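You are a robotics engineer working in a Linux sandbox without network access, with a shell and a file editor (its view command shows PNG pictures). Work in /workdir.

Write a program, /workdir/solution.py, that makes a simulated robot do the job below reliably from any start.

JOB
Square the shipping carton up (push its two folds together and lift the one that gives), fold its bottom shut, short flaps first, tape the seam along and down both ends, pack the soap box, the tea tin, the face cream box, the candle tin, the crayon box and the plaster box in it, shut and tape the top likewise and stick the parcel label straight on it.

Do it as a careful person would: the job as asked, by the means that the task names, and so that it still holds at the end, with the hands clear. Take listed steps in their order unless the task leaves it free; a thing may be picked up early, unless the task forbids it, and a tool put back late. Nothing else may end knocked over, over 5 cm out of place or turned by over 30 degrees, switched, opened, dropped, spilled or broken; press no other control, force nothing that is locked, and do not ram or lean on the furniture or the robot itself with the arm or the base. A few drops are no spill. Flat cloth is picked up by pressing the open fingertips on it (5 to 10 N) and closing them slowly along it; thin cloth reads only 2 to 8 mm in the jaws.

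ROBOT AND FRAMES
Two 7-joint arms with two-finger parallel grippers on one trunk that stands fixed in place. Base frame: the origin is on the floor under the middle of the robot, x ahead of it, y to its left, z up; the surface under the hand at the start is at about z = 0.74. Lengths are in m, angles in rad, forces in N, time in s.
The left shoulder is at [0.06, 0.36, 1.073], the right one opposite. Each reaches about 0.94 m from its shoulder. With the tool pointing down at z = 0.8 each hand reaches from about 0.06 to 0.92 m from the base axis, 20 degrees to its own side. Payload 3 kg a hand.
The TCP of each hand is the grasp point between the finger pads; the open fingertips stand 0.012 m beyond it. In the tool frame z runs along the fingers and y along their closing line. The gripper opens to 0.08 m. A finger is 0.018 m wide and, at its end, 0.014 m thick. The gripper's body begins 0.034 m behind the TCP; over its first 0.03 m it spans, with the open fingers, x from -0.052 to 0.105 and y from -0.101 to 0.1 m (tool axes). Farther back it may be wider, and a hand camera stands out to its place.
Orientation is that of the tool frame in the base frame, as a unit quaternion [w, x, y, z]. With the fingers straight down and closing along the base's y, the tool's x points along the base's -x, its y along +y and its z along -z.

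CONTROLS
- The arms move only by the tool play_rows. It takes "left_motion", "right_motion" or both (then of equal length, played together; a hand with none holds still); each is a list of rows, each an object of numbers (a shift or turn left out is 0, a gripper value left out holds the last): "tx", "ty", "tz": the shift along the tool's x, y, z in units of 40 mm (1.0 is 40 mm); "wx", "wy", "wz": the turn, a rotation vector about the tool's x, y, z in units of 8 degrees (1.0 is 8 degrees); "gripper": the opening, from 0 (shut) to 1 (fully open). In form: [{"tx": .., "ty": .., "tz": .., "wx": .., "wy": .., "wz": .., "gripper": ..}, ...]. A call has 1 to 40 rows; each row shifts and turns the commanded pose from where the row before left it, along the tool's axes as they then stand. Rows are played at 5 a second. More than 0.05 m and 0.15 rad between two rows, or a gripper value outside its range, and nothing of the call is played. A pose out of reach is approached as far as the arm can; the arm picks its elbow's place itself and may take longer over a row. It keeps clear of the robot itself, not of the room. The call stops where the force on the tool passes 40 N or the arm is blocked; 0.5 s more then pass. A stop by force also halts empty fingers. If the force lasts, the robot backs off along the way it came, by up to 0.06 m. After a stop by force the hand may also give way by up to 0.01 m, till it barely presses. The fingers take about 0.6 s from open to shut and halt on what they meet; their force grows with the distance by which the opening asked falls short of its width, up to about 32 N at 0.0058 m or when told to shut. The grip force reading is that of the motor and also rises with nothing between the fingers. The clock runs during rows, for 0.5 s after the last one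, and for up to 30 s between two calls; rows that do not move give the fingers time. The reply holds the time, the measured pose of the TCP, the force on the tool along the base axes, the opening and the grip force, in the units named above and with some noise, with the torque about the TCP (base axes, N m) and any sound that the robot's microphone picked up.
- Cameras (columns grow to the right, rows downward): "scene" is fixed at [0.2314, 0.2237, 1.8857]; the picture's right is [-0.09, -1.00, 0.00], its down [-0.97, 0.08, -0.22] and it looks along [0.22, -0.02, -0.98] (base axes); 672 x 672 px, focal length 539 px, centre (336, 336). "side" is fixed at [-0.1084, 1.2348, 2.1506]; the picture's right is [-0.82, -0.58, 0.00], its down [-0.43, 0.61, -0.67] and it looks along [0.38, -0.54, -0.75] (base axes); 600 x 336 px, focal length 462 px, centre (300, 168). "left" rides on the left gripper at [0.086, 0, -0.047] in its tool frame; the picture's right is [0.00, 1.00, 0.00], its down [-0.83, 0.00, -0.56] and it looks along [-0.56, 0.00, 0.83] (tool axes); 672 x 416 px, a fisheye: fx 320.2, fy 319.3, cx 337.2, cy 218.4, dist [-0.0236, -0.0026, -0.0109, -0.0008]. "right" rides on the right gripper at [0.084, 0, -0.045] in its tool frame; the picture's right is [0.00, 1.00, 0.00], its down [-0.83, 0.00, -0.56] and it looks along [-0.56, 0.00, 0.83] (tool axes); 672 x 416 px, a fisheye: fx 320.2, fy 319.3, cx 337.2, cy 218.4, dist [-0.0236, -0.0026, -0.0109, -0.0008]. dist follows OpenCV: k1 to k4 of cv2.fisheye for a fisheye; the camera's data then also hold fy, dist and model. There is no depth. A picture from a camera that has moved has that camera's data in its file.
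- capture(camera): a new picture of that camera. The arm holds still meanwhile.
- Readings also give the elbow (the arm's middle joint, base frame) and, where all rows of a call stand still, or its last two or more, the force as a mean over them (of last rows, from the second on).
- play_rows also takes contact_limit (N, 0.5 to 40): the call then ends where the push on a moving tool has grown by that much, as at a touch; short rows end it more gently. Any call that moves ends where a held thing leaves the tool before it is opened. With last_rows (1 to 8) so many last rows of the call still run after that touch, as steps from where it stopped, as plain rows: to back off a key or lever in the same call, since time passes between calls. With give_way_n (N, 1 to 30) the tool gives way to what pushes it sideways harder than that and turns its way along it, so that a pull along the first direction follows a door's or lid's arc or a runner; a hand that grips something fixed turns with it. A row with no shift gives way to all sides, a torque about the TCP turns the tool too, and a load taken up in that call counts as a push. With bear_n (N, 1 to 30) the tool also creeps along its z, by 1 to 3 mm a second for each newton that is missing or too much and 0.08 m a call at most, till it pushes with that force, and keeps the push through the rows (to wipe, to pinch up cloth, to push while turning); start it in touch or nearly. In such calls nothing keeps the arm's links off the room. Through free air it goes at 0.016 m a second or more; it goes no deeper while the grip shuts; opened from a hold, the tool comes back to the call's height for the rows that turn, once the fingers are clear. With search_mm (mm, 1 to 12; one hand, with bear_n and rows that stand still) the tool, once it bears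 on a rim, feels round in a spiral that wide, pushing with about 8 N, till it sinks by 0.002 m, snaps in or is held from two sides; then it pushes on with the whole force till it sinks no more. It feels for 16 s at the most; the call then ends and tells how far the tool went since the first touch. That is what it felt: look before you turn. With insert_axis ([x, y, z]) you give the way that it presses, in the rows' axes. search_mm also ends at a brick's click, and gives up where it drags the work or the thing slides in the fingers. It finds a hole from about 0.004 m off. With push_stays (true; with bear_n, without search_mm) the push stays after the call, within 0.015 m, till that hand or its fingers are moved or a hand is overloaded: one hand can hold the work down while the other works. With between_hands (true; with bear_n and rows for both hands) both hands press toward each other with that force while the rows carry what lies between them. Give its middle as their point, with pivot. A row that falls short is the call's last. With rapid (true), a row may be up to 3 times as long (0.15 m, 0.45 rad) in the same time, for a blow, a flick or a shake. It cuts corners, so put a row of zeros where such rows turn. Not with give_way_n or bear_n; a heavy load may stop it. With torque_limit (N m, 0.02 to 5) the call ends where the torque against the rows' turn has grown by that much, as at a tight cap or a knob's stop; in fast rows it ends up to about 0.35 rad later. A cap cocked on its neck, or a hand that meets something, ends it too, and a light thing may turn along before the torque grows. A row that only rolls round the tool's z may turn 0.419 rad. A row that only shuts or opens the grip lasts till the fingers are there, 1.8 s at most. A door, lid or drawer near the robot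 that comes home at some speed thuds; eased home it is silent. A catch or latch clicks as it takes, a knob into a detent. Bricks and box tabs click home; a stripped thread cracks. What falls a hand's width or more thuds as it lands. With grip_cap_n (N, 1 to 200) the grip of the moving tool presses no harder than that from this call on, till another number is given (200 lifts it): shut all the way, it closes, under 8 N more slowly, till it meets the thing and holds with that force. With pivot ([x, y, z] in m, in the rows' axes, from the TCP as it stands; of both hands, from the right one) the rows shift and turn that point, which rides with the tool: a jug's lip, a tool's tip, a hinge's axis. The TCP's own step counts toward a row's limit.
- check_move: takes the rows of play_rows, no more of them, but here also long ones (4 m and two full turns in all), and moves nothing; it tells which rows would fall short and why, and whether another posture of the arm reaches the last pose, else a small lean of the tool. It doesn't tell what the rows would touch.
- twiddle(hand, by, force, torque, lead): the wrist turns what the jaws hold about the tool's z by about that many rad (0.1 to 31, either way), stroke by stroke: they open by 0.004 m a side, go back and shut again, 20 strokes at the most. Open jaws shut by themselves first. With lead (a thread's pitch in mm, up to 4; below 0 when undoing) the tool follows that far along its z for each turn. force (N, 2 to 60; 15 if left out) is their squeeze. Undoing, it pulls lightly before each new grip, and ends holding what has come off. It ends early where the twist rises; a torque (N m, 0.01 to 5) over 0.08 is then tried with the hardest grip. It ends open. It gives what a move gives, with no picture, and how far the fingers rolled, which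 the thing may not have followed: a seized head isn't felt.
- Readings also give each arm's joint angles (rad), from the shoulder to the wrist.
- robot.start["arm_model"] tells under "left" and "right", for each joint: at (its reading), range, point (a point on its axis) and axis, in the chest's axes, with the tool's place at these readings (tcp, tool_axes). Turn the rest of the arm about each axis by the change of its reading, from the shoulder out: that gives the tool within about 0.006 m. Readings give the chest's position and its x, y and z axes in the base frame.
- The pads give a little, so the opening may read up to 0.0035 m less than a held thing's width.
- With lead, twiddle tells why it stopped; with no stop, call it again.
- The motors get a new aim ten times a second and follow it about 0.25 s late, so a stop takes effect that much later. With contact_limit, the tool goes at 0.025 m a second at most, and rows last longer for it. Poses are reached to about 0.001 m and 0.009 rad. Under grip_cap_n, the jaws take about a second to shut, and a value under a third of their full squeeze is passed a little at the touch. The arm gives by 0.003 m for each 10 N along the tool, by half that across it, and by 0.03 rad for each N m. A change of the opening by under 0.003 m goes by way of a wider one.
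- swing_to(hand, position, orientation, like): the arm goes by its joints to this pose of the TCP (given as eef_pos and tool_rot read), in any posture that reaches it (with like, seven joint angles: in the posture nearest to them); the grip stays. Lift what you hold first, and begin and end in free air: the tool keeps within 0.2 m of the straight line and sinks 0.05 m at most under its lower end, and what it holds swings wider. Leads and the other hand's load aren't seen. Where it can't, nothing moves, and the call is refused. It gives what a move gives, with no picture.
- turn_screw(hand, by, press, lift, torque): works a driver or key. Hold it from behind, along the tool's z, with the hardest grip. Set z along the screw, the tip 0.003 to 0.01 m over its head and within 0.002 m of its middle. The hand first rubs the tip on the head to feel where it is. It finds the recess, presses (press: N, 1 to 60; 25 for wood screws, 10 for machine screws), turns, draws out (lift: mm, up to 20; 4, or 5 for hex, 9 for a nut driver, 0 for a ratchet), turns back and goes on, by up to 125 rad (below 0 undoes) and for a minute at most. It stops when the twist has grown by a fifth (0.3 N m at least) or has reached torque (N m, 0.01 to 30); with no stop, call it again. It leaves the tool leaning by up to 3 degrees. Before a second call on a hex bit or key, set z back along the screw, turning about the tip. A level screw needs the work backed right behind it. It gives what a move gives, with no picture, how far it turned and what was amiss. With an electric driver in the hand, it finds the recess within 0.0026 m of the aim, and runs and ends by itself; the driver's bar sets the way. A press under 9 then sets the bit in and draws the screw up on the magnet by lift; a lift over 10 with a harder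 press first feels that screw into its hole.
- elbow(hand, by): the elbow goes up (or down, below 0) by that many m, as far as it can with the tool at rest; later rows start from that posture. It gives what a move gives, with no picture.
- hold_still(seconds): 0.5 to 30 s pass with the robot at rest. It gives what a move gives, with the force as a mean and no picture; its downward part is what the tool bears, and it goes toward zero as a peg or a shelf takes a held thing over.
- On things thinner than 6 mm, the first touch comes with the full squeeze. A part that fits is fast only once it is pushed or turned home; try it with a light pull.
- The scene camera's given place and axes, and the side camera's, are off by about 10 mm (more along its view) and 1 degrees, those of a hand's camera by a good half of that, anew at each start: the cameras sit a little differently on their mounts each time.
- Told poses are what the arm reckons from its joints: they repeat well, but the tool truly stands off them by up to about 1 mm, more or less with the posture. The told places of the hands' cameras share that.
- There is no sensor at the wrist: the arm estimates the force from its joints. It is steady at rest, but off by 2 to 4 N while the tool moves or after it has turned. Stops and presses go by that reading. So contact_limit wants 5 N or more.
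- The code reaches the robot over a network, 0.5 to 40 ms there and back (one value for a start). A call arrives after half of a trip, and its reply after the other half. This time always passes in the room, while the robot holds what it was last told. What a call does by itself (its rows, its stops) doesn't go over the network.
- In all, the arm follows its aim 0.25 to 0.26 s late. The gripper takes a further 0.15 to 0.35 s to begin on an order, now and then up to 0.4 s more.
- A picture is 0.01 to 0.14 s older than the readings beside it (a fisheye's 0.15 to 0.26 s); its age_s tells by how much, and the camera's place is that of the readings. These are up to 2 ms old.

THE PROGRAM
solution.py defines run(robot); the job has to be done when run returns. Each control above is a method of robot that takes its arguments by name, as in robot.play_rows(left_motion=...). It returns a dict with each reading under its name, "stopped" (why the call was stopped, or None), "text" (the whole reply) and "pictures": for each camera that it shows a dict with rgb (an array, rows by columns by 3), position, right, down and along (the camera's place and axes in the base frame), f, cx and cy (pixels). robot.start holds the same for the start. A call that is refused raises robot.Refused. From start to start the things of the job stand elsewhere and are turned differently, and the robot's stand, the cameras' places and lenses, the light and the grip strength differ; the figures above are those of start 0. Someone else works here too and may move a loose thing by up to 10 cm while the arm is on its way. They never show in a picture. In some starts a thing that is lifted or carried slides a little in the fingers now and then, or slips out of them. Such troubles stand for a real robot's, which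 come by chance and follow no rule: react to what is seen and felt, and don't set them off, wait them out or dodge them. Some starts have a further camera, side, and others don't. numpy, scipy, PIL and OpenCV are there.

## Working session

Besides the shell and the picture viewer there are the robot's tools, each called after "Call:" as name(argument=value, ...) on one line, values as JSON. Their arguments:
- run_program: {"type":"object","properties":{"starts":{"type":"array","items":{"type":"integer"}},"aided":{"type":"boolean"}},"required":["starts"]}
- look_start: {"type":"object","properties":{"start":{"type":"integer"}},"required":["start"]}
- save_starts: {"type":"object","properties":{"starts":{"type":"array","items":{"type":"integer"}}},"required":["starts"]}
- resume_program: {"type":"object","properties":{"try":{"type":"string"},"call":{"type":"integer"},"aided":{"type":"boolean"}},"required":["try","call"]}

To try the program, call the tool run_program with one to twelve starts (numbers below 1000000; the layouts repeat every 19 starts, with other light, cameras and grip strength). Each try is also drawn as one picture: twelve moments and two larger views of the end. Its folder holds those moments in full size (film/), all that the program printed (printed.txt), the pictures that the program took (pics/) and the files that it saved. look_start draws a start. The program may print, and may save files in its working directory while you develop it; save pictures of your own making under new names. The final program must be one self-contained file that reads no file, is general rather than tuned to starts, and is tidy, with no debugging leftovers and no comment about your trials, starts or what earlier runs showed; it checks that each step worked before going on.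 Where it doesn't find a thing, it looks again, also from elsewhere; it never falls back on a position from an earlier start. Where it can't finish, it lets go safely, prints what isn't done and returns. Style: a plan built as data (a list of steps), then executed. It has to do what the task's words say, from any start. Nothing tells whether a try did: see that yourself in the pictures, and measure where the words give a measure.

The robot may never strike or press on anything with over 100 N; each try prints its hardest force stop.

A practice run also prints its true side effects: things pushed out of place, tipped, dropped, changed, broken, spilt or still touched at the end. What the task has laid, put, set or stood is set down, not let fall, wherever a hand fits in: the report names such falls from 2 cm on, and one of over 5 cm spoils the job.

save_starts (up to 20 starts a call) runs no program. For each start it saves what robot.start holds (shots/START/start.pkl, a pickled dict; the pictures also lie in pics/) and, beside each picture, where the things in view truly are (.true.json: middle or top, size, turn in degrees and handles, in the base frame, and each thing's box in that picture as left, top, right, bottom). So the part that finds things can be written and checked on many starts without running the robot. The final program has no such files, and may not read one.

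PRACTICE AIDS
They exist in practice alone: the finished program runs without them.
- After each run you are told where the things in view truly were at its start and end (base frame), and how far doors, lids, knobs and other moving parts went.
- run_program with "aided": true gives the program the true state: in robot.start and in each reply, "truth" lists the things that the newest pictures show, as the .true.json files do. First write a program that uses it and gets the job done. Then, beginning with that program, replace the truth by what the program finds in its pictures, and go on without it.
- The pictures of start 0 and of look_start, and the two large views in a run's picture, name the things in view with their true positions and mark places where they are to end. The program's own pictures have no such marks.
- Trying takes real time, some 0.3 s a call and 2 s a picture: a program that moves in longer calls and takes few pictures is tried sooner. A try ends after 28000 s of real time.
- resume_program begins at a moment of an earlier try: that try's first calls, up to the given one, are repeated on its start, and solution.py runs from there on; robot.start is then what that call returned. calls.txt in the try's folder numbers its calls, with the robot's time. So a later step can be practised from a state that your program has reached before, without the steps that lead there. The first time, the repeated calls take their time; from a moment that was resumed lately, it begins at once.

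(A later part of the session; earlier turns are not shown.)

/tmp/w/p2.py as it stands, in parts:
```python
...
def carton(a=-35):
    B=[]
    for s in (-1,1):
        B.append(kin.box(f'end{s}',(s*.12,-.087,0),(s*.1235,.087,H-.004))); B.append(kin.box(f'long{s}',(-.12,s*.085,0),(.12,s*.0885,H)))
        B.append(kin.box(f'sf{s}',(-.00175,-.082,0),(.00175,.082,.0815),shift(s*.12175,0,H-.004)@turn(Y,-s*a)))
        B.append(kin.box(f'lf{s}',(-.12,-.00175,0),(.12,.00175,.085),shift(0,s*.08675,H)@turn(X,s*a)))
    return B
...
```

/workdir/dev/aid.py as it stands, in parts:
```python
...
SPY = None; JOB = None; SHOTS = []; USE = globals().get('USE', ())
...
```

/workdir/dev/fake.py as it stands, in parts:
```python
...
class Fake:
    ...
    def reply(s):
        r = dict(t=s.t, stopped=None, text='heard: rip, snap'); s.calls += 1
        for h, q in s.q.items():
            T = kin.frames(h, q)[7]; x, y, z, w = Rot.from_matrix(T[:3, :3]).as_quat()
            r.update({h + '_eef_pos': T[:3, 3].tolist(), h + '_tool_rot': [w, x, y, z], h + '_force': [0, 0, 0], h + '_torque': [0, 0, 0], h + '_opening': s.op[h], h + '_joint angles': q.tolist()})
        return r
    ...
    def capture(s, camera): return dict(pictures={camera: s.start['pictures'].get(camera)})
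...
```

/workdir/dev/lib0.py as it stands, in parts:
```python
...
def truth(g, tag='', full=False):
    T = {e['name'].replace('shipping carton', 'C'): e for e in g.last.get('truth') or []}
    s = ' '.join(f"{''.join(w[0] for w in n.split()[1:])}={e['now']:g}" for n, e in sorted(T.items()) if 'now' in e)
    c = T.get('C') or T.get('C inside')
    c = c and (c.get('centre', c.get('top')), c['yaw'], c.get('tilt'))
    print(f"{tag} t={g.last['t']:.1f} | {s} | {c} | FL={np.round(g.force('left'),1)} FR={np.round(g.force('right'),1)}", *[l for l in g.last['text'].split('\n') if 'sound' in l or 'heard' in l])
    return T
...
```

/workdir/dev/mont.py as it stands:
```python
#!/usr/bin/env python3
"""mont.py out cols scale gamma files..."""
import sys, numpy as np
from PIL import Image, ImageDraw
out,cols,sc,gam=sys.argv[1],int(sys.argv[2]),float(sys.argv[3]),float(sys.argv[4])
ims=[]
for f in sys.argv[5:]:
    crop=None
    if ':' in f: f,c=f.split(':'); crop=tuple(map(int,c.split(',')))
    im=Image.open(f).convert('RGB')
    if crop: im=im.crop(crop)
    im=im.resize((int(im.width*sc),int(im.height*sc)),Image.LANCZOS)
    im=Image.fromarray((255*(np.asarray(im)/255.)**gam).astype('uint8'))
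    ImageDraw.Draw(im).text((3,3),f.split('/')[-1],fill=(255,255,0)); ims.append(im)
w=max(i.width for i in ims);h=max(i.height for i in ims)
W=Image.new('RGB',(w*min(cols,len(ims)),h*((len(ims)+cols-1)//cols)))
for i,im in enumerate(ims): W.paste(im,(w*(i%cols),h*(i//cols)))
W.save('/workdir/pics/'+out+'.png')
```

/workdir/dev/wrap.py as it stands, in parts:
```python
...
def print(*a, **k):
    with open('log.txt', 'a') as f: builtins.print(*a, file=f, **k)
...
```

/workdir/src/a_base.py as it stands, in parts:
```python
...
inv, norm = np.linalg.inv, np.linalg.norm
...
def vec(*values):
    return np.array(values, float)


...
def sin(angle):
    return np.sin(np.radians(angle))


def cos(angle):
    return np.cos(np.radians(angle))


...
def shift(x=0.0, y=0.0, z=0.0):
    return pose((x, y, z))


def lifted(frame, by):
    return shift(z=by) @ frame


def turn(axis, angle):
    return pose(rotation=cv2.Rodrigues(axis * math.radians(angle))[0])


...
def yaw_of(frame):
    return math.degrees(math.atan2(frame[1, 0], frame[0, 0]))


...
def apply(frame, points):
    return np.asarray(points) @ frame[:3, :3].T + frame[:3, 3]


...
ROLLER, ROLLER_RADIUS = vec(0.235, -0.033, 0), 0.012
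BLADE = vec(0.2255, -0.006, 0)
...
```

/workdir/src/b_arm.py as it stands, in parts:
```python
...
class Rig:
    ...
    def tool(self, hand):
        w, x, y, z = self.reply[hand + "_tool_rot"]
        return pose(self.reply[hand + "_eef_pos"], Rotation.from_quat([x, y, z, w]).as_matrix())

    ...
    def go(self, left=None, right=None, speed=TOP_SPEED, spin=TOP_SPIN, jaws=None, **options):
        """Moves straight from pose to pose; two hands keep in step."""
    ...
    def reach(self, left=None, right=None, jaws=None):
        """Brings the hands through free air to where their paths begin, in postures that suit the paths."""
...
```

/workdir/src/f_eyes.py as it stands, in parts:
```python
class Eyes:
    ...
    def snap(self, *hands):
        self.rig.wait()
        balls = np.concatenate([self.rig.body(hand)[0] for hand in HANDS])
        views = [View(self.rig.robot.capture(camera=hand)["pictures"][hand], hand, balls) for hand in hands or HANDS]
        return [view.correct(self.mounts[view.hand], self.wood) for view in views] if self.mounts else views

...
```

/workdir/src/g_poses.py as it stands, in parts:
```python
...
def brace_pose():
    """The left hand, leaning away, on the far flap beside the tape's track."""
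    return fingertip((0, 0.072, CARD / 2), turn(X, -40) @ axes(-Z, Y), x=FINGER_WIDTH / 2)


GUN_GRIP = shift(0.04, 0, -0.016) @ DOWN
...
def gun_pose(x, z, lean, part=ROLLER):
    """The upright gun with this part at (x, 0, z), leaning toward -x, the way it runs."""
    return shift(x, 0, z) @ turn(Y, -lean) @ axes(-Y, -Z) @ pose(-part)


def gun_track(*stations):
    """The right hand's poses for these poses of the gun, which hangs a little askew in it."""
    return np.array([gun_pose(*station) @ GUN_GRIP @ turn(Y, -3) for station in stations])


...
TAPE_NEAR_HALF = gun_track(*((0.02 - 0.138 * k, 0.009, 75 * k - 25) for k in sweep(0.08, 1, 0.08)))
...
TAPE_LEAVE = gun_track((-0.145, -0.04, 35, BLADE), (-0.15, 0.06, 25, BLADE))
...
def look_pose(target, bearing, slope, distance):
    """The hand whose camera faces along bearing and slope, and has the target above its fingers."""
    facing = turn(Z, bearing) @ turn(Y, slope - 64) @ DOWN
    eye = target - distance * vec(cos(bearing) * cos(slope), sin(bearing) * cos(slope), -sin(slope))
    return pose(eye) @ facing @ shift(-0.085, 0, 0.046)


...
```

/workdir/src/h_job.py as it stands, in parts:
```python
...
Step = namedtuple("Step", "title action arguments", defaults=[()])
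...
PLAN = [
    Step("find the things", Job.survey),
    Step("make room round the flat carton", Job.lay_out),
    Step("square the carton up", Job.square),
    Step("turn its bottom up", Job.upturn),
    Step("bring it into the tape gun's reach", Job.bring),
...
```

View /workdir/pics/a.png

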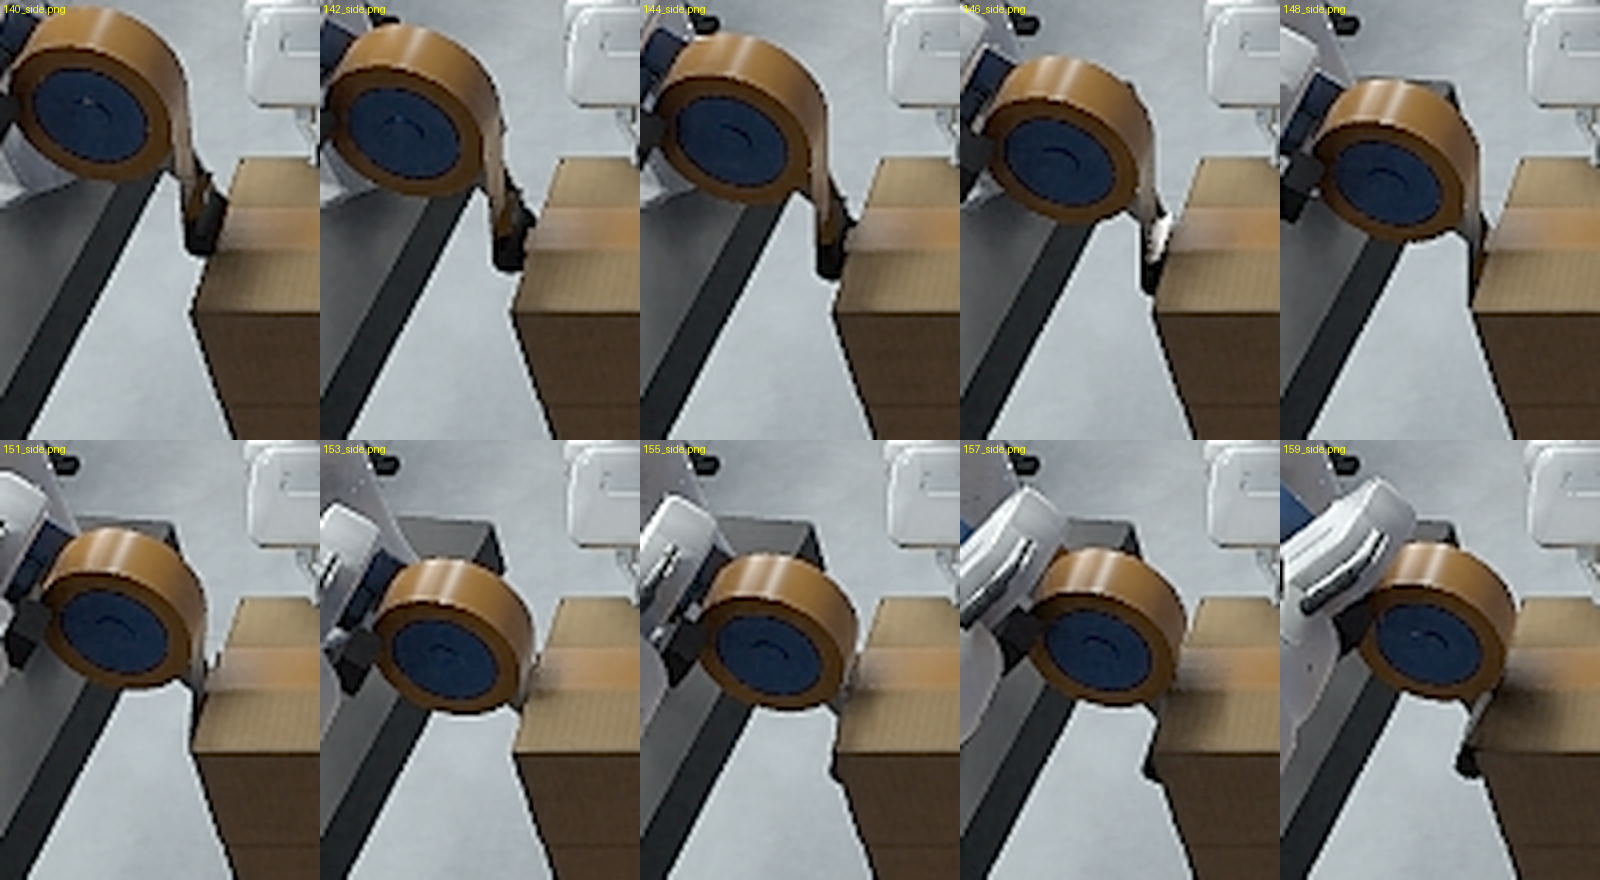

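```bash
cd /workdir && ls pics | head -50; ls runs/038_start12/pics | head -40 | grep png
```

```text
a.png
b.png
m0.png
m12.png
m18.png
m6.png
plan.png
000_left.png
000_right.png
000_scene.png
000_side.png
003_left.png
004_right.png
008_left.png
009_right.png
012_left.png
013_right.png
017_left.png
018_right.png
021_left.png
022_right.png
026_left.png
027_right.png
035_left.png
036_right.png
057_left.png
058_right.png
```

```bash
cd /workdir && python3 dev/mont.py a 3 0.8 1 runs/038_start12/pics/{003_left,004_right,013_right,017_left,022_right,021_left}.png
```

```text
(no output)
```

View /workdir/pics/a.png

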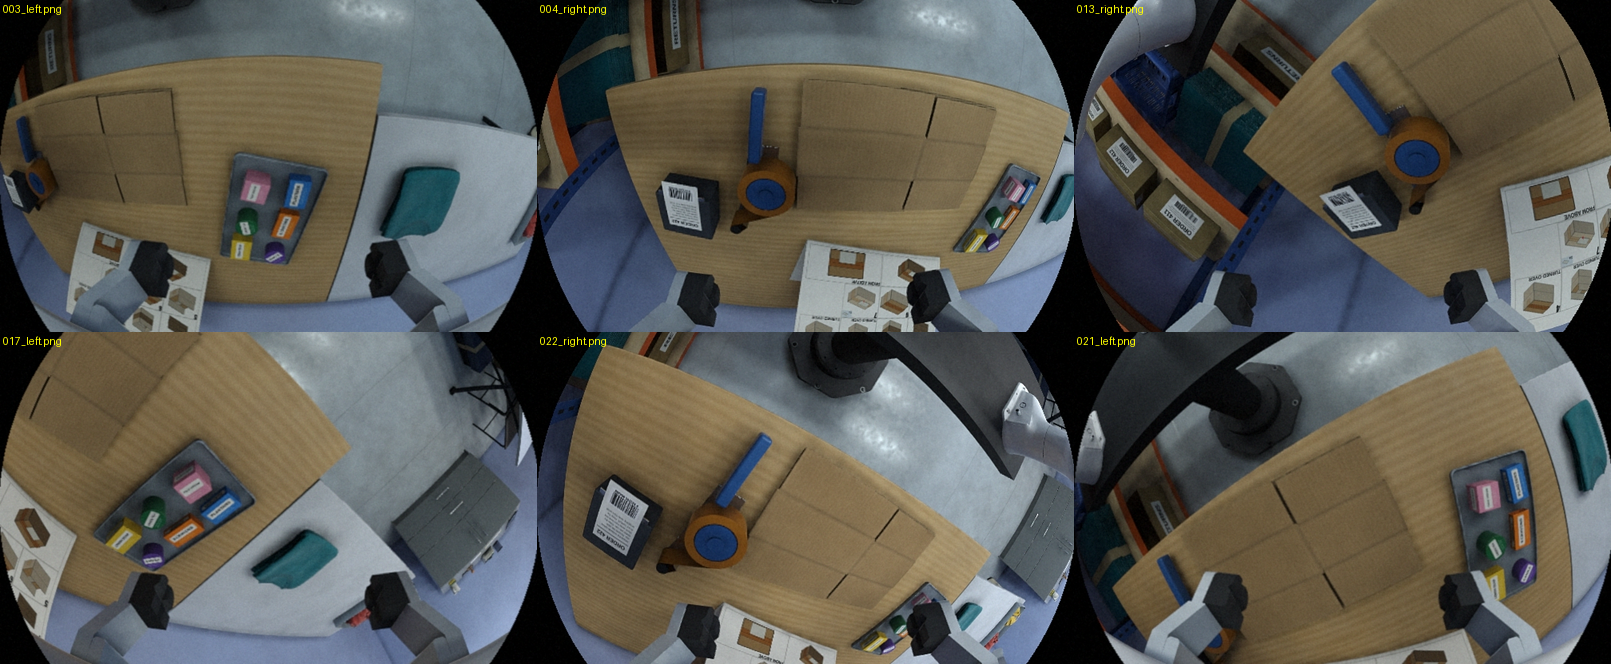

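```bash
cd /workdir && grep -l snap runs/0[12]*/log.txt; for f in $(grep -l snap runs/0[12]*/log.txt | head -2); do echo $f; cut -c1-220 $f | grep -v '^ *$' | head -50; done
```

```text
runs/021_start13/log.txt
runs/022_start13/log.txt
runs/021_start13/log.txt
start t=179.2 | bbf=90.2 fbf=90.3 lbf=90 lw=91.9 rbf=90 rw=91.9 | ([0.59, 0.193, 0.876], 173.0, 90) | FL=[ 2.5 -1.1 -2.2] FR=[ 1.3  2.8 -4.3]
hold t=181.1 | bbf=90.2 fbf=90.3 lbf=90 lw=91.9 rbf=90 rw=91.9 | ([0.59, 0.192, 0.876], 173.0, 90) | FL=[-2.8 -3.7  9.5] FR=[ 1.1  2.6 -5.3]
    roller [-0.0201 -0.0004  0.0109] M [0.19, 0.29, 0.21] ([0.708, 0.09, 1.046], 90)
 t=181.1 l p=[0.5903 0.1722 0.943 ] err=3.2mm/0.5 F=[-2.8 -3.7  9.5] op=0.0798 q=[ 0.3   0.26 -0.16  2.14  1.04  1.03 -2.24]
 t=181.1 r p=[0.7154 0.1048 1.0967] err=2.9mm/0.9 F=[ 1.1  2.6 -5.3] op=0.0218 q=[0.41 0.62 0.05 1.49 1.82 1.06 1.42]
STOP stopped in row 17 (right hand): the force on the tool passed its limit at 46 N (the readings are from after the stop); the commanded pose is now the measured one
 t=184.9 l p=[0.5911 0.1733 0.9434] err=3.7mm/0.5 F=[-2.  -1.5  5.9] op=0.0798 q=[ 0.3   0.26 -0.16  2.14  1.03  1.03 -2.24]
 t=184.9 r p=[0.4835 0.136  1.1114] err=0.0mm/0.0 F=[-3.4  3.5  1.3] op=0.0294 q=[0.54 0.1  0.19 2.19 2.18 0.9  0.28]
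 t=184.9 | bbf=90.3 fbf=90.3 lbf=90 lw=91.9 rbf=90 rw=91.9 | ([0.6, 0.193, 0.876], 173.0, 90) | FL=[-2.  -1.5  5.9] FR=[-3.4  3.5  1.3] heard: rip, snap
runs/022_start13/log.txt
start t=179.2 | bbf=90.2 fbf=90.3 lbf=90 lw=91.9 rbf=90 rw=91.9 | ([0.59, 0.193, 0.876], 173.0, 90) | FL=[ 2.5 -1.1 -2.2] FR=[ 1.3  2.8 -4.3]
hold t=181.1 | bbf=90.2 fbf=90.3 lbf=90 lw=91.9 rbf=90 rw=91.9 | ([0.59, 0.192, 0.876], 173.0, 90) | FL=[-2.8 -3.7  9.5] FR=[ 1.1  2.6 -5.3]
    roller [-0.0201 -0.0004  0.0109] M [0.19, 0.29, 0.21] ([0.708, 0.09, 1.046], 90)
 t=181.1 l p=[0.5903 0.1722 0.943 ] err=3.2mm/0.5 F=[-2.8 -3.7  9.5] op=0.0798 q=[ 0.3   0.26 -0.16  2.14  1.04  1.03 -2.24]
 t=181.1 r p=[0.7154 0.1048 1.0967] err=2.9mm/0.9 F=[ 1.1  2.6 -5.3] op=0.0218 q=[0.41 0.62 0.05 1.49 1.82 1.06 1.42]
end t=185.2 | bbf=90.2 fbf=90.3 lbf=90 lw=91.9 rbf=90 rw=91.9 | ([0.59, 0.193, 0.876], 173.0, 90) | FL=[-1.5 -2.2  7.3] FR=[-0.1  4.7 -1.2] heard: rip, rip, rip
    roller [ 0.1147 -0.0002  0.0112] M [-0.28, -0.5, 0.05] ([0.391, 0.129, 1.069], 90)
corner t=186.8 | bbf=90.2 fbf=90.3 lbf=90 lw=91.9 rbf=90 rw=91.9 | ([0.59, 0.193, 0.876], 173.0, 90) | FL=[-0.5 -3.1  6.2] FR=[-6.2  5.2 -0.6]
    roller [ 0.1333 -0.0006  0.    ] M [-0.27, 0.32, 0.19] ([0.358, 0.135, 1.048], 90)
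down -0.025 t=187.9 | bbf=90.2 fbf=90.3 lbf=90 lw=91.9 rbf=90 rw=91.9 | ([0.59, 0.193, 0.876], 173.0, 90) | FL=[-0.6 -3.   5.9] FR=[-2.1  6.2 -6.6] heard: rip
    roller [ 0.1341  0.0004 -0.0292] M [-0.03, 0.38, 0.3] ([0.358, 0.134, 1.02], 90)
down -0.055 t=189.0 | bbf=90.2 fbf=90.3 lbf=90 lw=91.9 rbf=90 rw=91.9 | ([0.59, 0.193, 0.876], 173.0, 90) | FL=[ 1.  -2.   6.2] FR=[-2.1  6.1 -4.6]
    roller [ 0.1335 -0.0002 -0.0585] M [-0.28, 0.41, 0.4] ([0.359, 0.134, 0.99], 90)
 t=189.0 l p=[0.5909 0.1726 0.943 ] err=3.2mm/0.5 F=[ 1.  -2.   6.2] op=0.0798 q=[ 0.3   0.26 -0.16  2.14  1.04  1.03 -2.24]
 t=189.0 r p=[0.3124 0.1567 1.0027] err=2.4mm/1.5 F=[-2.1  6.1 -4.6] op=0.0221 q=[ 0.66  0.09  0.35  2.52  2.69  1.03 -0.79]
cut 45 t=190.6 | bbf=90.2 fbf=90.3 lbf=90 lw=91.9 rbf=90 rw=91.9 | ([0.59, 0.193, 0.876], 173.0, 90) | FL=[ 0.4 -2.9  6.6] FR=[-1.8  4.6 -7.3]
    roller [ 0.1327 -0.0011 -0.0593] M [-0.06, 0.22, -0.05] ([0.388, 0.13, 1.006], 90)
cut 38 t=191.7 | bbf=90.2 fbf=90.3 lbf=90 lw=91.9 rbf=90 rw=91.9 | ([0.59, 0.193, 0.876], 173.0, 90) | FL=[-0.7 -2.   7.5] FR=[-1.7  4.8 -7.6] heard: snap
    roller [ 0.1353 -0.0009 -0.0561] M [-0.09, 0.19, -0.05] ([0.401, 0.129, 1.015], 89)
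cut 31 t=192.8 | bbf=90.2 fbf=90.2 lbf=90 lw=91.9 rbf=90 rw=91.9 | ([0.59, 0.193, 0.876], 173.0, 90) | FL=[ 0.3 -2.1  6.6] FR=[-2.7  5.  -6. ]
    roller [ 0.1393 -0.0005 -0.0535] M [-0.14, 0.23, 0.04] ([0.415, 0.126, 1.023], 89)
cut 24 t=194.2 | bbf=90.2 fbf=90.2 lbf=90 lw=91.9 rbf=90 rw=91.9 | ([0.59, 0.193, 0.876], 173.0, 90) | FL=[ 1.7 -1.   5.5] FR=[-7.   4.2 -3.7]
    roller [ 0.1434 -0.0024 -0.0496] M [-0.12, 0.32, -0.01] ([0.429, 0.126, 1.029], 90)
push t=194.9 | bbf=90.2 fbf=90.3 lbf=90 lw=91.9 rbf=90 rw=91.9 | ([0.591, 0.193, 0.876], 173.0, 90) | FL=[ 4.1 -2.   6.3] FR=[-12.2   5.4   5.8]
    roller [ 0.1463 -0.0049 -0.0536] M [-0.02, 0.53, 0.2] ([0.427, 0.128, 1.025], 90)
away t=197.4 | bbf=90.1 fbf=90.3 lbf=90 lw=91.9 rbf=90 rw=91.9 | ([0.591, 0.193, 0.876], 173.0, 90) | FL=[ 2.3 -2.7  7.2] FR=[ 1.   4.3 -6.5]
    roller [ 0.1776 -0.0006 -0.0617] M [0.0, 0.08, 0.25] ([0.378, 0.132, 1.015], 89)
look t=200.2 | bbf=90.1 bw=88.1 fbf=90.3 rbf=90 rtf=-0 rw=91.9 | ([0.591, 0.193, 0.876], 173.0, 90) | FL=[-0.3 -0.8  0.6] FR=[ 0.8  4.7 -7.1]
    roller [ 0.1777 -0.0007 -0.0613] M [0.0, 0.18, 0.12] ([0.378, 0.132, 1.015], 89)
look t=202.7 | bbf=90.1 fbf=90.3 ftf=1.6 lbf=90 rbf=90 rw=91.9 | ([0.591, 0.193, 0.876], 173.0, 90) | FL=[ 1.1 -2.6 -2.2] FR=[ 0.5  3.8 -7.4]
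    roller [ 0.1773 -0.0009 -0.0611] M [0.0, -0.09, 0.17] ([0.378, 0.132, 1.015], 89)
```

```bash
cd /workdir && cat > /tmp/x.py <<'E'
def ex(job):
    rig, frame = job.rig, job.carton.frame
    rig.aim['left'] = lifted(frame @ brace_pose(), -.004); rig.aim['right'] = frame @ TAPE_NEAR_HALF[-1]
    def gun():
        e = SPY.truth.get('blue tape gun')
        if e:
            c, h = apply(inv(frame), [e['centre'], e['handles'][0]]); a = math.degrees(math.atan2(c[0] - h[0], h[2] - c[2])) - 10.25
            r = h + .235 * vec(sin(a), 0, -cos(a)) - .033 * vec(cos(a), 0, sin(a)); b = h + .2255 * vec(sin(a), 0, -cos(a)) - .006 * vec(cos(a), 0, sin(a))
            print('   lean', round(a, 1), 'roller', r.round(4), 'blade', b.round(4), np.round(rig.reply['right_torque'], 2))
    for p in gun_track((-0.126, 0.007, 52), (-.131, .0, 53), (-0.127, -0.002, 60), (-.126, -.02, 60), (-.126, -.04, 60), (-.126, -.064, 60), (-.118, -.038, 47, BLADE), (-.118, -.038, 43, BLADE), (-.118, -.038, 39, BLADE), (-.118, -.038, 35, BLADE)):
        rig.go(right=frame @ p, speed=0.04, spin=18); SPY.capture(camera='side'); gun()
    rig.go(right=frame @ TAPE_LEAVE, speed=0.15)
    rig.go(left=frame @ shift(0, 0.06, 0.08) @ brace_pose())
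    rig.reach(right=lifted(job.gun @ GUN_GRIP, .2))
    rig.reach(left=look_pose(apply(frame, (-.12, 0, -.03)), yaw_of(frame) - 30, 40, .22)); job.eyes.snap('left')
    rig.reach(left=look_pose(apply(frame, (.12, 0, -.03)), yaw_of(frame) - 130, 50, .22)); job.eyes.snap('left')
PLAN[8] = Step('ex', ex)
E
dev/res 038_start12 8 8 /tmp/x.py
```

```text
call 104
1658 solution.py
```

Call:
resume_program(try="038_start12", call=112, aided=true)

```text
start 12: the program ran to its end; ended at 220 s after 29 calls; force stops 0; side effects: tape gun is still touched; picture: runs/042_start12/film.png
truly, at the start (base frame, m): shipping carton middle [0.573, 0.151, 0.742], turned -93.0 degrees; soap box middle [0.839, 0.378, 0.758], turned 170.0 degrees; shipping carton inside top [0.529, 0.153, 0.828], turned -93.0 degrees; tea tin middle [0.741, 0.399, 0.765], turned -173.0 degrees; face cream box middle [0.643, 0.421, 0.765], turned 163.0 degrees; candle tin middle [0.857, 0.461, 0.761], turned 132.0 degrees; crayon box middle [0.76, 0.483, 0.754], turned 165.0 degrees; plaster box middle [0.662, 0.505, 0.757], turned 171.0 degrees; parcel label middle [0.641, -0.369, 0.815], turned -101.0 degrees; shipping carton back bottom flap middle [0.47, -0.013, 0.752], turned to 0.0 degrees (shut 90.0, open 0.0); shipping carton back wall middle [0.563, -0.019, 0.752], turned to 178.0 degrees (shut 90.0, open 0.0); shipping carton left bottom flap middle [0.485, 0.191, 0.749], turned to 0.0 degrees (shut 90.0, open 0.0); shipping carton left wall middle [0.575, 0.186, 0.749], turned to 2.0 degrees (shut 90.0, open 0.0); shipping carton back top flap middle [0.657, -0.024, 0.752], turned to 0.0 degrees (shut 90.0, open 0.0); shipping carton front bottom flap middle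 [0.48, 0.156, 0.742], turned to 0.0 degrees (shut 90.0, open 0.0); blue tape gun middle [0.586, -0.202, 0.769], turned -9.0 degrees
truly, at the end (base frame, m): shipping carton middle [0.501, 0.16, 0.876], turned -173.0 degrees; soap box middle [0.839, 0.378, 0.758], turned 170.0 degrees; shipping carton inside top [0.511, 0.074, 0.921], turned -173.0 degrees; tea tin middle [0.741, 0.399, 0.765], turned -173.0 degrees; face cream box middle [0.643, 0.421, 0.765], turned 163.0 degrees; candle tin middle [0.857, 0.461, 0.761], turned 132.0 degrees; crayon box middle [0.76, 0.483, 0.754], turned 165.0 degrees; plaster box middle [0.662, 0.505, 0.757], turned 171.0 degrees; parcel label middle [0.641, -0.369, 0.815], turned -101.0 degrees; blue tape gun middle [0.586, -0.202, 0.968], turned -9.0 degrees; shipping carton left bottom flap middle [0.586, 0.085, 0.923], turned to 90.0 degrees (shut 90.0, open 0.0); shipping carton left wall middle [0.629, 0.089, 0.876], turned to 87.9 degrees (shut 90.0, open 0.0); shipping carton front bottom flap middle [0.506, 0.117, 0.927], turned to 90.2 degrees (shut 90.0, open 0.0); shipping carton back bottom flap middle [0.511, 0.03, 0.927], turned to 90.1 degrees (shut 90.0, open 0.0); shipping carton back wall middle [0.516, -0.013, 0.876], turned to 92.1 degrees (shut 90.0, open 0.0); shipping carton left top flap middle [0.629, 0.089, 0.787], turned to -0.0 degrees (shut 90.0, open 0.0)
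truly, parts that move: shipping carton back bottom flap turns from 90 (shut) to 0 (open) degrees: 0 at the start, 0 to 90.2 on the way, 90.1 at the end; shipping carton back wall turns from 90 (shut) to 0 (open) degrees: 178 at the start, 92.1 to 178 on the way, 92.1 at the end; shipping carton left bottom flap turns from 90 (shut) to 0 (open) degrees: 0 at the start, 0 to 90 on the way, 90 at the end; shipping carton left wall turns from 90 (shut) to 0 (open) degrees: 2 at the start, 2 to 87.9 on the way, 87.9 at the end; shipping carton back top flap turns from 90 (shut) to 0 (open) degrees: 0 at the start, 0 to 1.3 on the way, 1.3 at the end; shipping carton front bottom flap turns from 90 (shut) to 0 (open) degrees: 0 at the start, 0 to 90.3 on the way, 90.2 at the end; shipping carton right bottom flap turns from 90 (shut) to 0 (open) degrees: 90 at the start, 90 to 90 on the way, 90 at the end; shipping carton front top flap turns from 90 (shut) to 0 (open) degrees: -1.1 at the start, -1.1 to -0.3 on the way, -0.3 at the end
```

```bash
cd /workdir && dev/lg 042 0 99 | tail -40| sed 's/|.*90//'; python3 dev/mont.py a 2 1.2 0.7 $(ls runs/042*/pics/*left.png | tail -2)
```

```text
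--- 042_start12
== 8 ex (call 104,cpu 0,03:32:19)
 #105 play2 t=195.7 R(.248,.057,1.082) F(-5,2,4) o22  
 lean 53.5 roller [-.1228 .0008 .0128] blade [-.1144 .0008 .0402] [ .23 -1.12 -.26]
 #107 play2 t=197.0 R(.241,.056,1.071) F(-4,1,-5) o22  
 lean 52.1 roller [-.1338 .0026 -.0013] blade [-.1247 .0026 .0258] [ .31 .02 -.25]
 #109 play3 t=198.1 R(.228,.054,1.052) F(-3,0,-7) o22  
 lean 57.3 roller [-.1344 .0015 -.0087] blade [-.1278 .0015 .0192] [.38 .3 .09]
 #111 play3 t=199.2 R(.229,.054,1.033) F(-5,1,-5) o22  heard: rip 
 lean 57.3 roller [-.1334 .0014 -.0267] blade [-.1268 .0014 .0012] [ .21 .28 -.13]
 #113 play3 t=200.4 R(.229,.054,1.013) F(-4,0,-6) o22  
 lean 57.3 roller [-.1333 .0024 -.0468] blade [-.1267 .0024 -.0189] [.35 .28 .02]
 #115 play3 t=201.6 R(.229,.055,.990) F(-4,-0,-6) o22  
 lean 57.0 roller [-.1342 .0024 -.0708] blade [-.1275 .0024 -.043 ] [.24 .3 .11]
 #117 play6 t=203.5 R(.258,.058,1.020) F(-2,-0,-6) o22  
 lean 45.1 roller [-.1349 .0021 -.0683] blade [-.1226 .0021 -.0425] [ .23 -.09 -.19]
 #119 play2 t=204.5 R(.268,.059,1.029) F(-3,1,-7) o22  
 lean 41.2 roller [-.137 .0017 -.0665] blade [-.1229 .0017 -.0416] [ .16 -.18 -.31]
 #121 play2 t=205.4 R(.277,.060,1.038) F(-2,0,-5) o22  
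 lean 37.3 roller [-.1386 .0013 -.0648] blade [-.1229 .0013 -.0409] [ .05 -.13 -.21]
 #123 play2 t=206.3 R(.287,.062,1.045) F(-6,-1,-4) o22  
 lean 32.2 roller [-.1455 .0018 -.0645] blade [-.1277 .0018 -.042 ] [ .34 .04 -.3 ]
 #125 play5 t=207.9 R(.285,.061,1.159) F(-3,2,-4) o22  
 #126 play3 t=209.0 L(.492,.204,1.023) F(2,-0,-1) o80  
 #127 play17 t=212.9 R(.530,-.211,.954) F(-0,1,-3) o22  heard: snap 
 #128 play8 t=215.1 L(.323,.085,1.030) F(1,1,-2) o80  
 #131 play12 t=219.1 L(.654,.127,1.041) F(1,-2,0) o80  
```

View /workdir/pics/a.png

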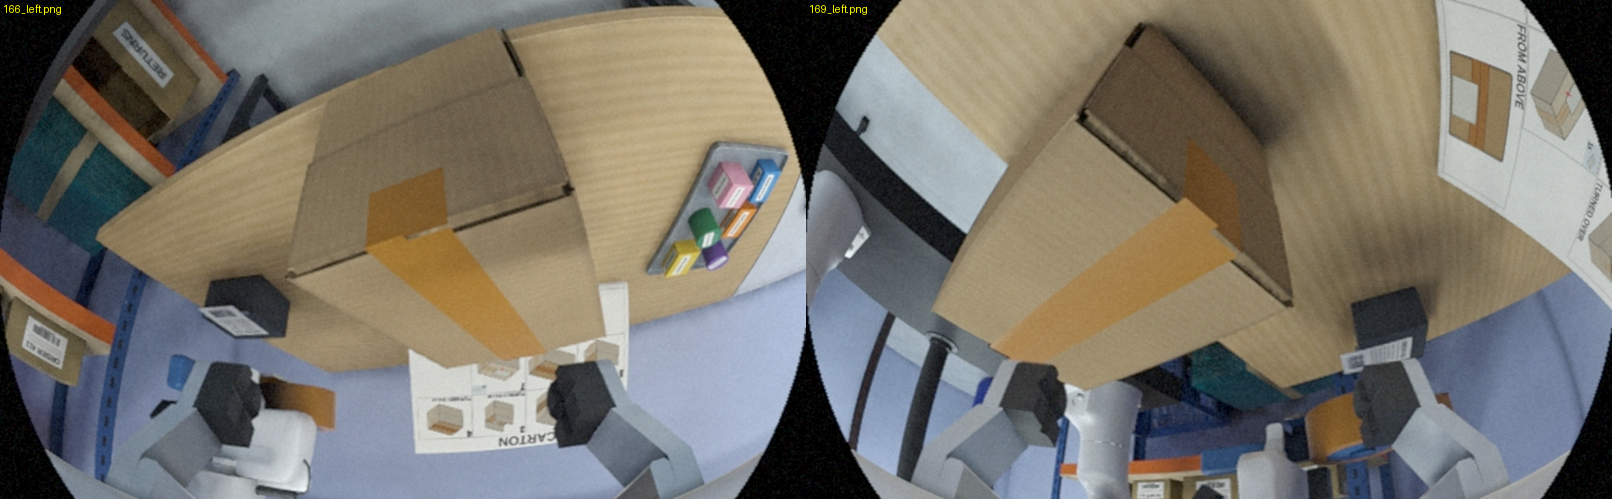

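```bash
cd /workdir && cat > /tmp/x.py <<'E'
def ex(job):
    rig, frame = job.rig, job.carton.frame
    rig.aim['left'] = lifted(frame @ brace_pose(), -.004); rig.aim['right'] = frame @ TAPE_NEAR_HALF[-1]
    def gun():
        e = SPY.truth.get('blue tape gun')
        if e:
            c, h = apply(inv(frame), [e['centre'], e['handles'][0]]); a = math.degrees(math.atan2(c[0] - h[0], h[2] - c[2])) - 10.25
            r = h + .235 * vec(sin(a), 0, -cos(a)) - .033 * vec(cos(a), 0, sin(a)); b = h + .2255 * vec(sin(a), 0, -cos(a)) - .006 * vec(cos(a), 0, sin(a))
            print('   lean', round(a, 1), 'roller', r.round(4), 'blade', b.round(4), np.round(rig.reply['right_torque'], 2))
    rig.go(right=frame @ gun_track((-0.126, 0.007, 52), (-.131, .0, 53), (-0.127, -0.002, 60), (-.126, -.064, 60)), speed=0.04, spin=18); SPY.capture(camera='side'); gun()
    rig.go(right=frame @ gun_track((-.146, -.064, 60)), speed=0.04)
    rig.go(left=frame @ shift(0, 0.06, 0.08) @ brace_pose())
    rig.reach(left=look_pose(apply(frame, (-.13, 0, -.04)), yaw_of(frame) - 65, 35, .2)); job.eyes.snap('left'); gun()
    for p in gun_track((-.17, -.064, 60), (-.17, -.064, 40), (-.17, -.04, 20), (-.17, -.02, 0), (-.17, .02, -20)):
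        rig.go(right=frame @ p, speed=0.06, spin=25); job.eyes.snap('left'); gun()
PLAN[8] = Step('ex', ex)
E
dev/res 038_start12 8 8 /tmp/x.py
```

```text
call 104
1657 solution.py
```

Call:
resume_program(try="038_start12", call=112, aided=true)

```text
start 12: the program ran to its end; ended at 209 s after 17 calls; force stops 1, the hardest at 43 N; side effects: tape gun is still touched; picture: runs/043_start12/film.png
truly, at the start (base frame, m): shipping carton middle [0.573, 0.151, 0.742], turned -93.0 degrees; soap box middle [0.839, 0.378, 0.758], turned 170.0 degrees; shipping carton inside top [0.529, 0.153, 0.828], turned -93.0 degrees; tea tin middle [0.741, 0.399, 0.765], turned -173.0 degrees; face cream box middle [0.643, 0.421, 0.765], turned 163.0 degrees; candle tin middle [0.857, 0.461, 0.761], turned 132.0 degrees; crayon box middle [0.76, 0.483, 0.754], turned 165.0 degrees; plaster box middle [0.662, 0.505, 0.757], turned 171.0 degrees; parcel label middle [0.641, -0.369, 0.815], turned -101.0 degrees; shipping carton back bottom flap middle [0.47, -0.013, 0.752], turned to 0.0 degrees (shut 90.0, open 0.0); shipping carton back wall middle [0.563, -0.019, 0.752], turned to 178.0 degrees (shut 90.0, open 0.0); shipping carton left bottom flap middle [0.485, 0.191, 0.749], turned to 0.0 degrees (shut 90.0, open 0.0); shipping carton left wall middle [0.575, 0.186, 0.749], turned to 2.0 degrees (shut 90.0, open 0.0); shipping carton back top flap middle [0.657, -0.024, 0.752], turned to 0.0 degrees (shut 90.0, open 0.0); shipping carton front bottom flap middle [0.48, 0.156, 0.742], turned to 0.0 degrees (shut 90.0, open 0.0); blue tape gun middle [0.586, -0.202, 0.769], turned -9.0 degrees
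truly, at the end (base frame, m): shipping carton middle [0.501, 0.16, 0.876], turned -173.0 degrees; soap box middle [0.839, 0.378, 0.758], turned 170.0 degrees; shipping carton inside top [0.511, 0.074, 0.921], turned -173.0 degrees; tea tin middle [0.741, 0.399, 0.765], turned -173.0 degrees; face cream box middle [0.643, 0.421, 0.765], turned 163.0 degrees; candle tin middle [0.857, 0.461, 0.761], turned 132.0 degrees; crayon box middle [0.76, 0.483, 0.754], turned 165.0 degrees; plaster box middle [0.662, 0.505, 0.757], turned 171.0 degrees; parcel label middle [0.641, -0.369, 0.815], turned -101.0 degrees; blue tape gun middle [0.295, 0.043, 1.01], turned 3.0 degrees; shipping carton right bottom flap middle [0.43, 0.063, 0.923], turned to 90.0 degrees (shut 90.0, open 0.0); shipping carton right wall middle [0.387, 0.059, 0.876], turned to 87.9 degrees (shut 90.0, open 0.0); shipping carton front bottom flap middle [0.506, 0.117, 0.927], turned to 90.3 degrees (shut 90.0, open 0.0); shipping carton back bottom flap middle [0.511, 0.03, 0.927], turned to 90.1 degrees (shut 90.0, open 0.0); shipping carton right top flap middle [0.387, 0.059, 0.787], turned to -0.0 degrees (shut 90.0, open 0.0); shipping carton back wall middle [0.516, -0.013, 0.876], turned to 92.1 degrees (shut 90.0, open 0.0)
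truly, parts that move: shipping carton back bottom flap turns from 90 (shut) to 0 (open) degrees: 0 at the start, 0 to 90.2 on the way, 90.1 at the end; shipping carton back wall turns from 90 (shut) to 0 (open) degrees: 178 at the start, 92.1 to 178 on the way, 92.1 at the end; shipping carton left bottom flap turns from 90 (shut) to 0 (open) degrees: 0 at the start, 0 to 90 on the way, 90 at the end; shipping carton left wall turns from 90 (shut) to 0 (open) degrees: 2 at the start, 2 to 87.9 on the way, 87.9 at the end; shipping carton back top flap turns from 90 (shut) to 0 (open) degrees: 0 at the start, 0 to 0 on the way, 0 at the end; shipping carton front bottom flap turns from 90 (shut) to 0 (open) degrees: 0 at the start, 0 to 90.3 on the way, 90.3 at the end; shipping carton right bottom flap turns from 90 (shut) to 0 (open) degrees: 90 at the start, 90 to 90 on the way, 90 at the end; shipping carton front top flap turns from 90 (shut) to 0 (open) degrees: -1.1 at the start, -1.1 to -0.1 on the way, -0.1 at the end
failed at 8 ex path>.Trouble: stopped in row 4 (right hand): the force on the tool passed its limit at 43 N (the readings are from after the stop) (hand on the other arm); the commanded pose is now the measured one
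```

```bash
cd /workdir && dev/lg 043 0 99 | tail -40| sed 's/|.*90//'; python3 dev/mont.py a 3 1.2 0.7 $(ls runs/043*/pics/*left.png | tail -6 | sed 's/$/:120,0,552,340/')
```

```text
--- 043_start12
== 8 ex (call 104,cpu 0,03:34:31)
 #105 play15 t=198.3 R(.229,.054,.989) F(-4,-1,-6) o22  
 lean 57.5 roller [-.1327 .0024 -.07 ] blade [-.1262 .0024 -.0422] [.42 .14 .04]
 #107 play3 t=199.6 R(.210,.052,.990) F(-1,0,-6) o22  
 #108 play3 t=200.7 L(.493,.204,1.023) F(1,-0,-1) o80  
 #109 play4 t=202.1 L(.344,.113,1.002) F(2,0,-1) o80  
 lean 58.1 roller [-.1504 .0017 -.0682] blade [-.1442 .0017 -.0402] [ .52 -.17 -.2 ]
 #112 play2 t=204.1 R(.186,.049,.990) F(-2,2,-7) o22  
 lean 58.3 roller [-.174 .0016 -.0675] blade [-.1679 .0016 -.0395] [ .45 -.25 -.13]
 #115 play6 t=206.9 R(.237,.054,1.034) F(-7,-1,-7) o22  
 lean 39.0 roller [-.175 .0014 -.0654] blade [-.16 .0014 -.041 ] [ .11 -.13 .02]
 #118 play7 t=209.3 R(.250,.056,1.047) F(-1,0,-5) o22  STOP stopped in row 4 (right hand): the force on the tool passed its limit at 43 N
Traceback (most recent call last):
 File "solution.py",line 1635,in run
 try: step.action(job,*step.arguments)
 File "solution.py",line 1656,in ex
 rig.go(right=frame @ p,speed=.06,spin=25); job.eyes.snap('left'); gun()
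 File "solution.py",line 422,in go
 return self.play({hand: path[1:] for hand,path in poses.items()},jaws,**options)
 File "solution.py",line 409,in play
 raise Trouble(self.reply["stopped"] or "an arm fell short of its aim")
<run_path>.Trouble: stopped in row 4 (right hand): the force on the tool passed its limit at 43 N
```

View /workdir/pics/a.png

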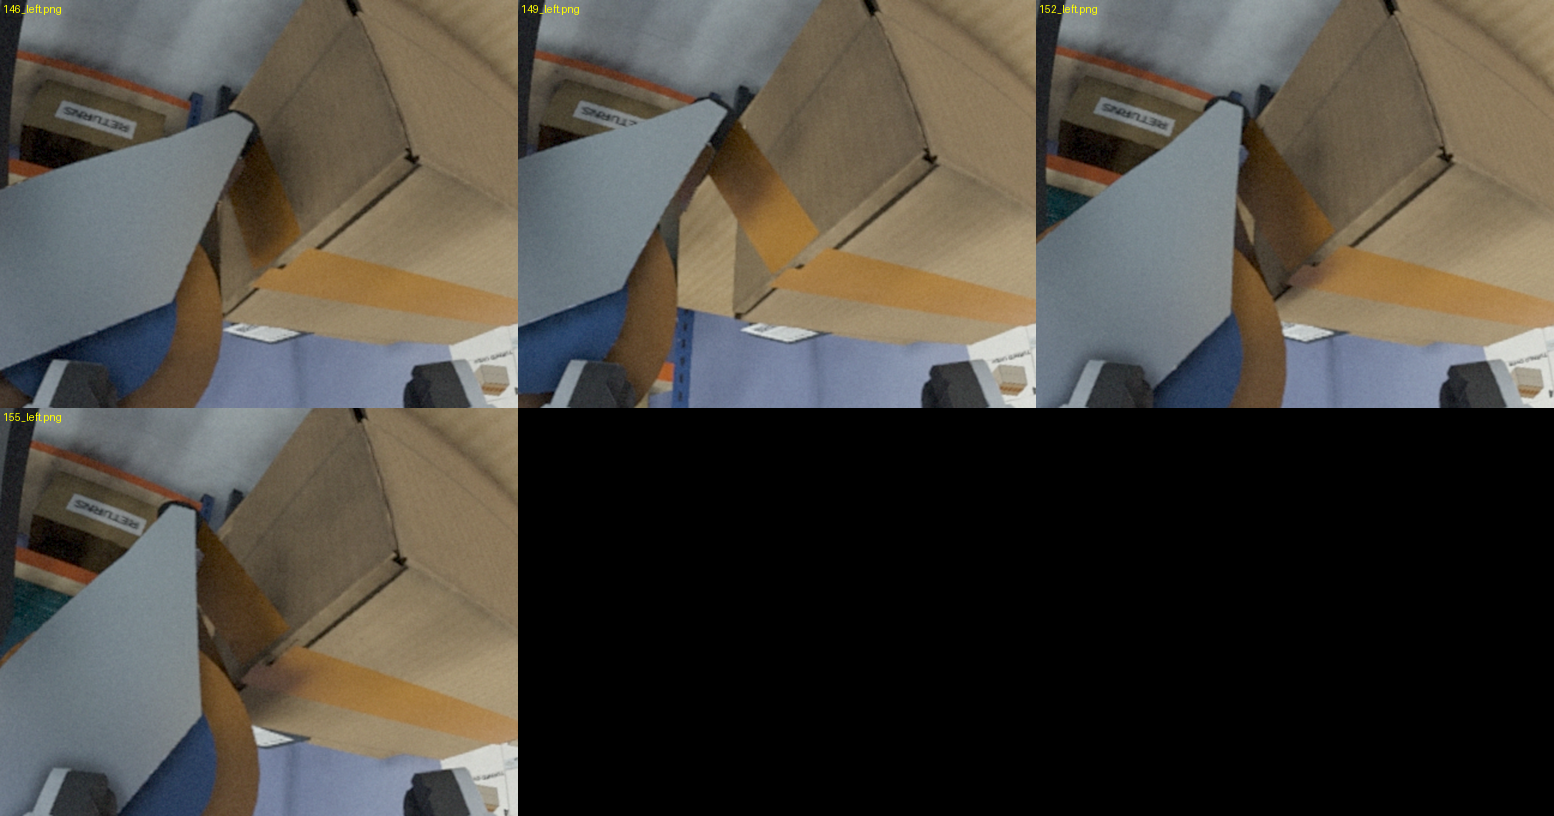

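```bash
cd /workdir && cat > /tmp/x.py <<'E'
def ex(job):
    rig, frame = job.rig, job.carton.frame
    rig.aim['left'] = lifted(frame @ brace_pose(), -.004); rig.aim['right'] = frame @ TAPE_NEAR_HALF[-1]
    def gun():
        e = SPY.truth.get('blue tape gun')
        if e:
            c, h = apply(inv(frame), [e['centre'], e['handles'][0]]); a = math.degrees(math.atan2(c[0] - h[0], h[2] - c[2])) - 10.25
            r = h + .235 * vec(sin(a), 0, -cos(a)) - .033 * vec(cos(a), 0, sin(a)); b = h + .2255 * vec(sin(a), 0, -cos(a)) - .006 * vec(cos(a), 0, sin(a))
            print('   lean', round(a, 1), 'roller', r.round(4), 'blade', b.round(4), np.round(rig.reply['right_torque'], 2), rig.reply['right_gripper_force'], 'handle in tool', apply(inv(rig.tool('right')), e['handles'][0]).round(4))
    def P(x, z, lean, wring=0, part=ROLLER): return gun_pose(x, z, lean, part) @ GUN_GRIP @ turn(Z, -wring) @ turn(Y, -3)
    for p in [[P(-0.126, 0.007, 52), P(-.131, .0, 53), P(-.134, -.003, 55, 4)], [P(-.134, -.03, 55, 8)], [P(-.134, -.066, 55, 14)], P(-.123, -.04, 47, 3, BLADE), P(-.123, -.04, 43, 3, BLADE), P(-.123, -.04, 39, 3, BLADE), P(-.123, -.04, 35, 3, BLADE), P(-.123, -.04, 31, 3, BLADE)]:
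        rig.go(right=frame @ np.array(p), speed=0.04, spin=18); SPY.capture(camera='side'); gun()
    rig.go(right=frame @ gun_track((-.166, -.064, 55)), speed=0.06); SPY.capture(camera='side'); gun()
    rig.go(left=frame @ shift(0, 0.06, 0.08) @ brace_pose())
    rig.reach(left=look_pose(apply(frame, (-.13, 0, -.04)), yaw_of(frame) - 65, 35, .2)); job.eyes.snap('left'); gun()
PLAN[8] = Step('ex', ex)
E
dev/res 038_start12 8 8 /tmp/x.py
```

```text
call 104
1657 solution.py
```

Call:
resume_program(try="038_start12", call=112, aided=true)

```text
start 12: the program ran to its end; ended at 211 s after 22 calls; force stops 0; side effects: tape gun is still touched; picture: runs/044_start12/film.png
truly, at the start (base frame, m): shipping carton middle [0.573, 0.151, 0.742], turned -93.0 degrees; soap box middle [0.839, 0.378, 0.758], turned 170.0 degrees; shipping carton inside top [0.529, 0.153, 0.828], turned -93.0 degrees; tea tin middle [0.741, 0.399, 0.765], turned -173.0 degrees; face cream box middle [0.643, 0.421, 0.765], turned 163.0 degrees; candle tin middle [0.857, 0.461, 0.761], turned 132.0 degrees; crayon box middle [0.76, 0.483, 0.754], turned 165.0 degrees; plaster box middle [0.662, 0.505, 0.757], turned 171.0 degrees; parcel label middle [0.641, -0.369, 0.815], turned -101.0 degrees; shipping carton back bottom flap middle [0.47, -0.013, 0.752], turned to 0.0 degrees (shut 90.0, open 0.0); shipping carton back wall middle [0.563, -0.019, 0.752], turned to 178.0 degrees (shut 90.0, open 0.0); shipping carton left bottom flap middle [0.485, 0.191, 0.749], turned to 0.0 degrees (shut 90.0, open 0.0); shipping carton left wall middle [0.575, 0.186, 0.749], turned to 2.0 degrees (shut 90.0, open 0.0); shipping carton back top flap middle [0.657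, -0.024, 0.752], turned to 0.0 degrees (shut 90.0, open 0.0); shipping carton front bottom flap middle [0.48, 0.156, 0.742], turned to 0.0 degrees (shut 90.0, open 0.0); blue tape gun middle [0.586, -0.202, 0.769], turned -9.0 degrees
truly, at the end (base frame, m): shipping carton middle [0.502, 0.16, 0.876], turned -173.0 degrees; soap box middle [0.839, 0.378, 0.758], turned 170.0 degrees; shipping carton inside top [0.513, 0.074, 0.921], turned -173.0 degrees; tea tin middle [0.741, 0.399, 0.765], turned -173.0 degrees; face cream box middle [0.643, 0.421, 0.765], turned 163.0 degrees; candle tin middle [0.857, 0.461, 0.761], turned 132.0 degrees; crayon box middle [0.76, 0.483, 0.754], turned 165.0 degrees; plaster box middle [0.662, 0.505, 0.757], turned 171.0 degrees; parcel label middle [0.641, -0.369, 0.815], turned -101.0 degrees; blue tape gun middle [0.257, 0.039, 0.978], turned 5.0 degrees; shipping carton right bottom flap middle [0.432, 0.062, 0.923], turned to 90.0 degrees (shut 90.0, open 0.0); shipping carton right wall middle [0.389, 0.058, 0.876], turned to 87.9 degrees (shut 90.0, open 0.0); shipping carton front bottom flap middle [0.507, 0.117, 0.927], turned to 90.2 degrees (shut 90.0, open 0.0); shipping carton back bottom flap middle [0.512, 0.03, 0.927], turned to 90.1 degrees (shut 90.0, open 0.0); shipping carton right top flap middle [0.389, 0.058, 0.787], turned to -0.0 degrees (shut 90.0, open 0.0); shipping carton back wall middle [0.518, -0.013, 0.876], turned to 92.1 degrees (shut 90.0, open 0.0)
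truly, parts that move: shipping carton back bottom flap turns from 90 (shut) to 0 (open) degrees: 0 at the start, 0 to 90.2 on the way, 90.1 at the end; shipping carton back wall turns from 90 (shut) to 0 (open) degrees: 178 at the start, 92.1 to 178 on the way, 92.1 at the end; shipping carton left bottom flap turns from 90 (shut) to 0 (open) degrees: 0 at the start, 0 to 90 on the way, 90 at the end; shipping carton left wall turns from 90 (shut) to 0 (open) degrees: 2 at the start, 2 to 87.9 on the way, 87.9 at the end; shipping carton back top flap turns from 90 (shut) to 0 (open) degrees: 0 at the start, 0 to 0 on the way, 0 at the end; shipping carton front bottom flap turns from 90 (shut) to 0 (open) degrees: 0 at the start, 0 to 90.3 on the way, 90.2 at the end; shipping carton right bottom flap turns from 90 (shut) to 0 (open) degrees: 90 at the start, 90 to 90 on the way, 90 at the end; shipping carton front top flap turns from 90 (shut) to 0 (open) degrees: -1.1 at the start, -1.1 to -0.1 on the way, -0.1 at the end
```

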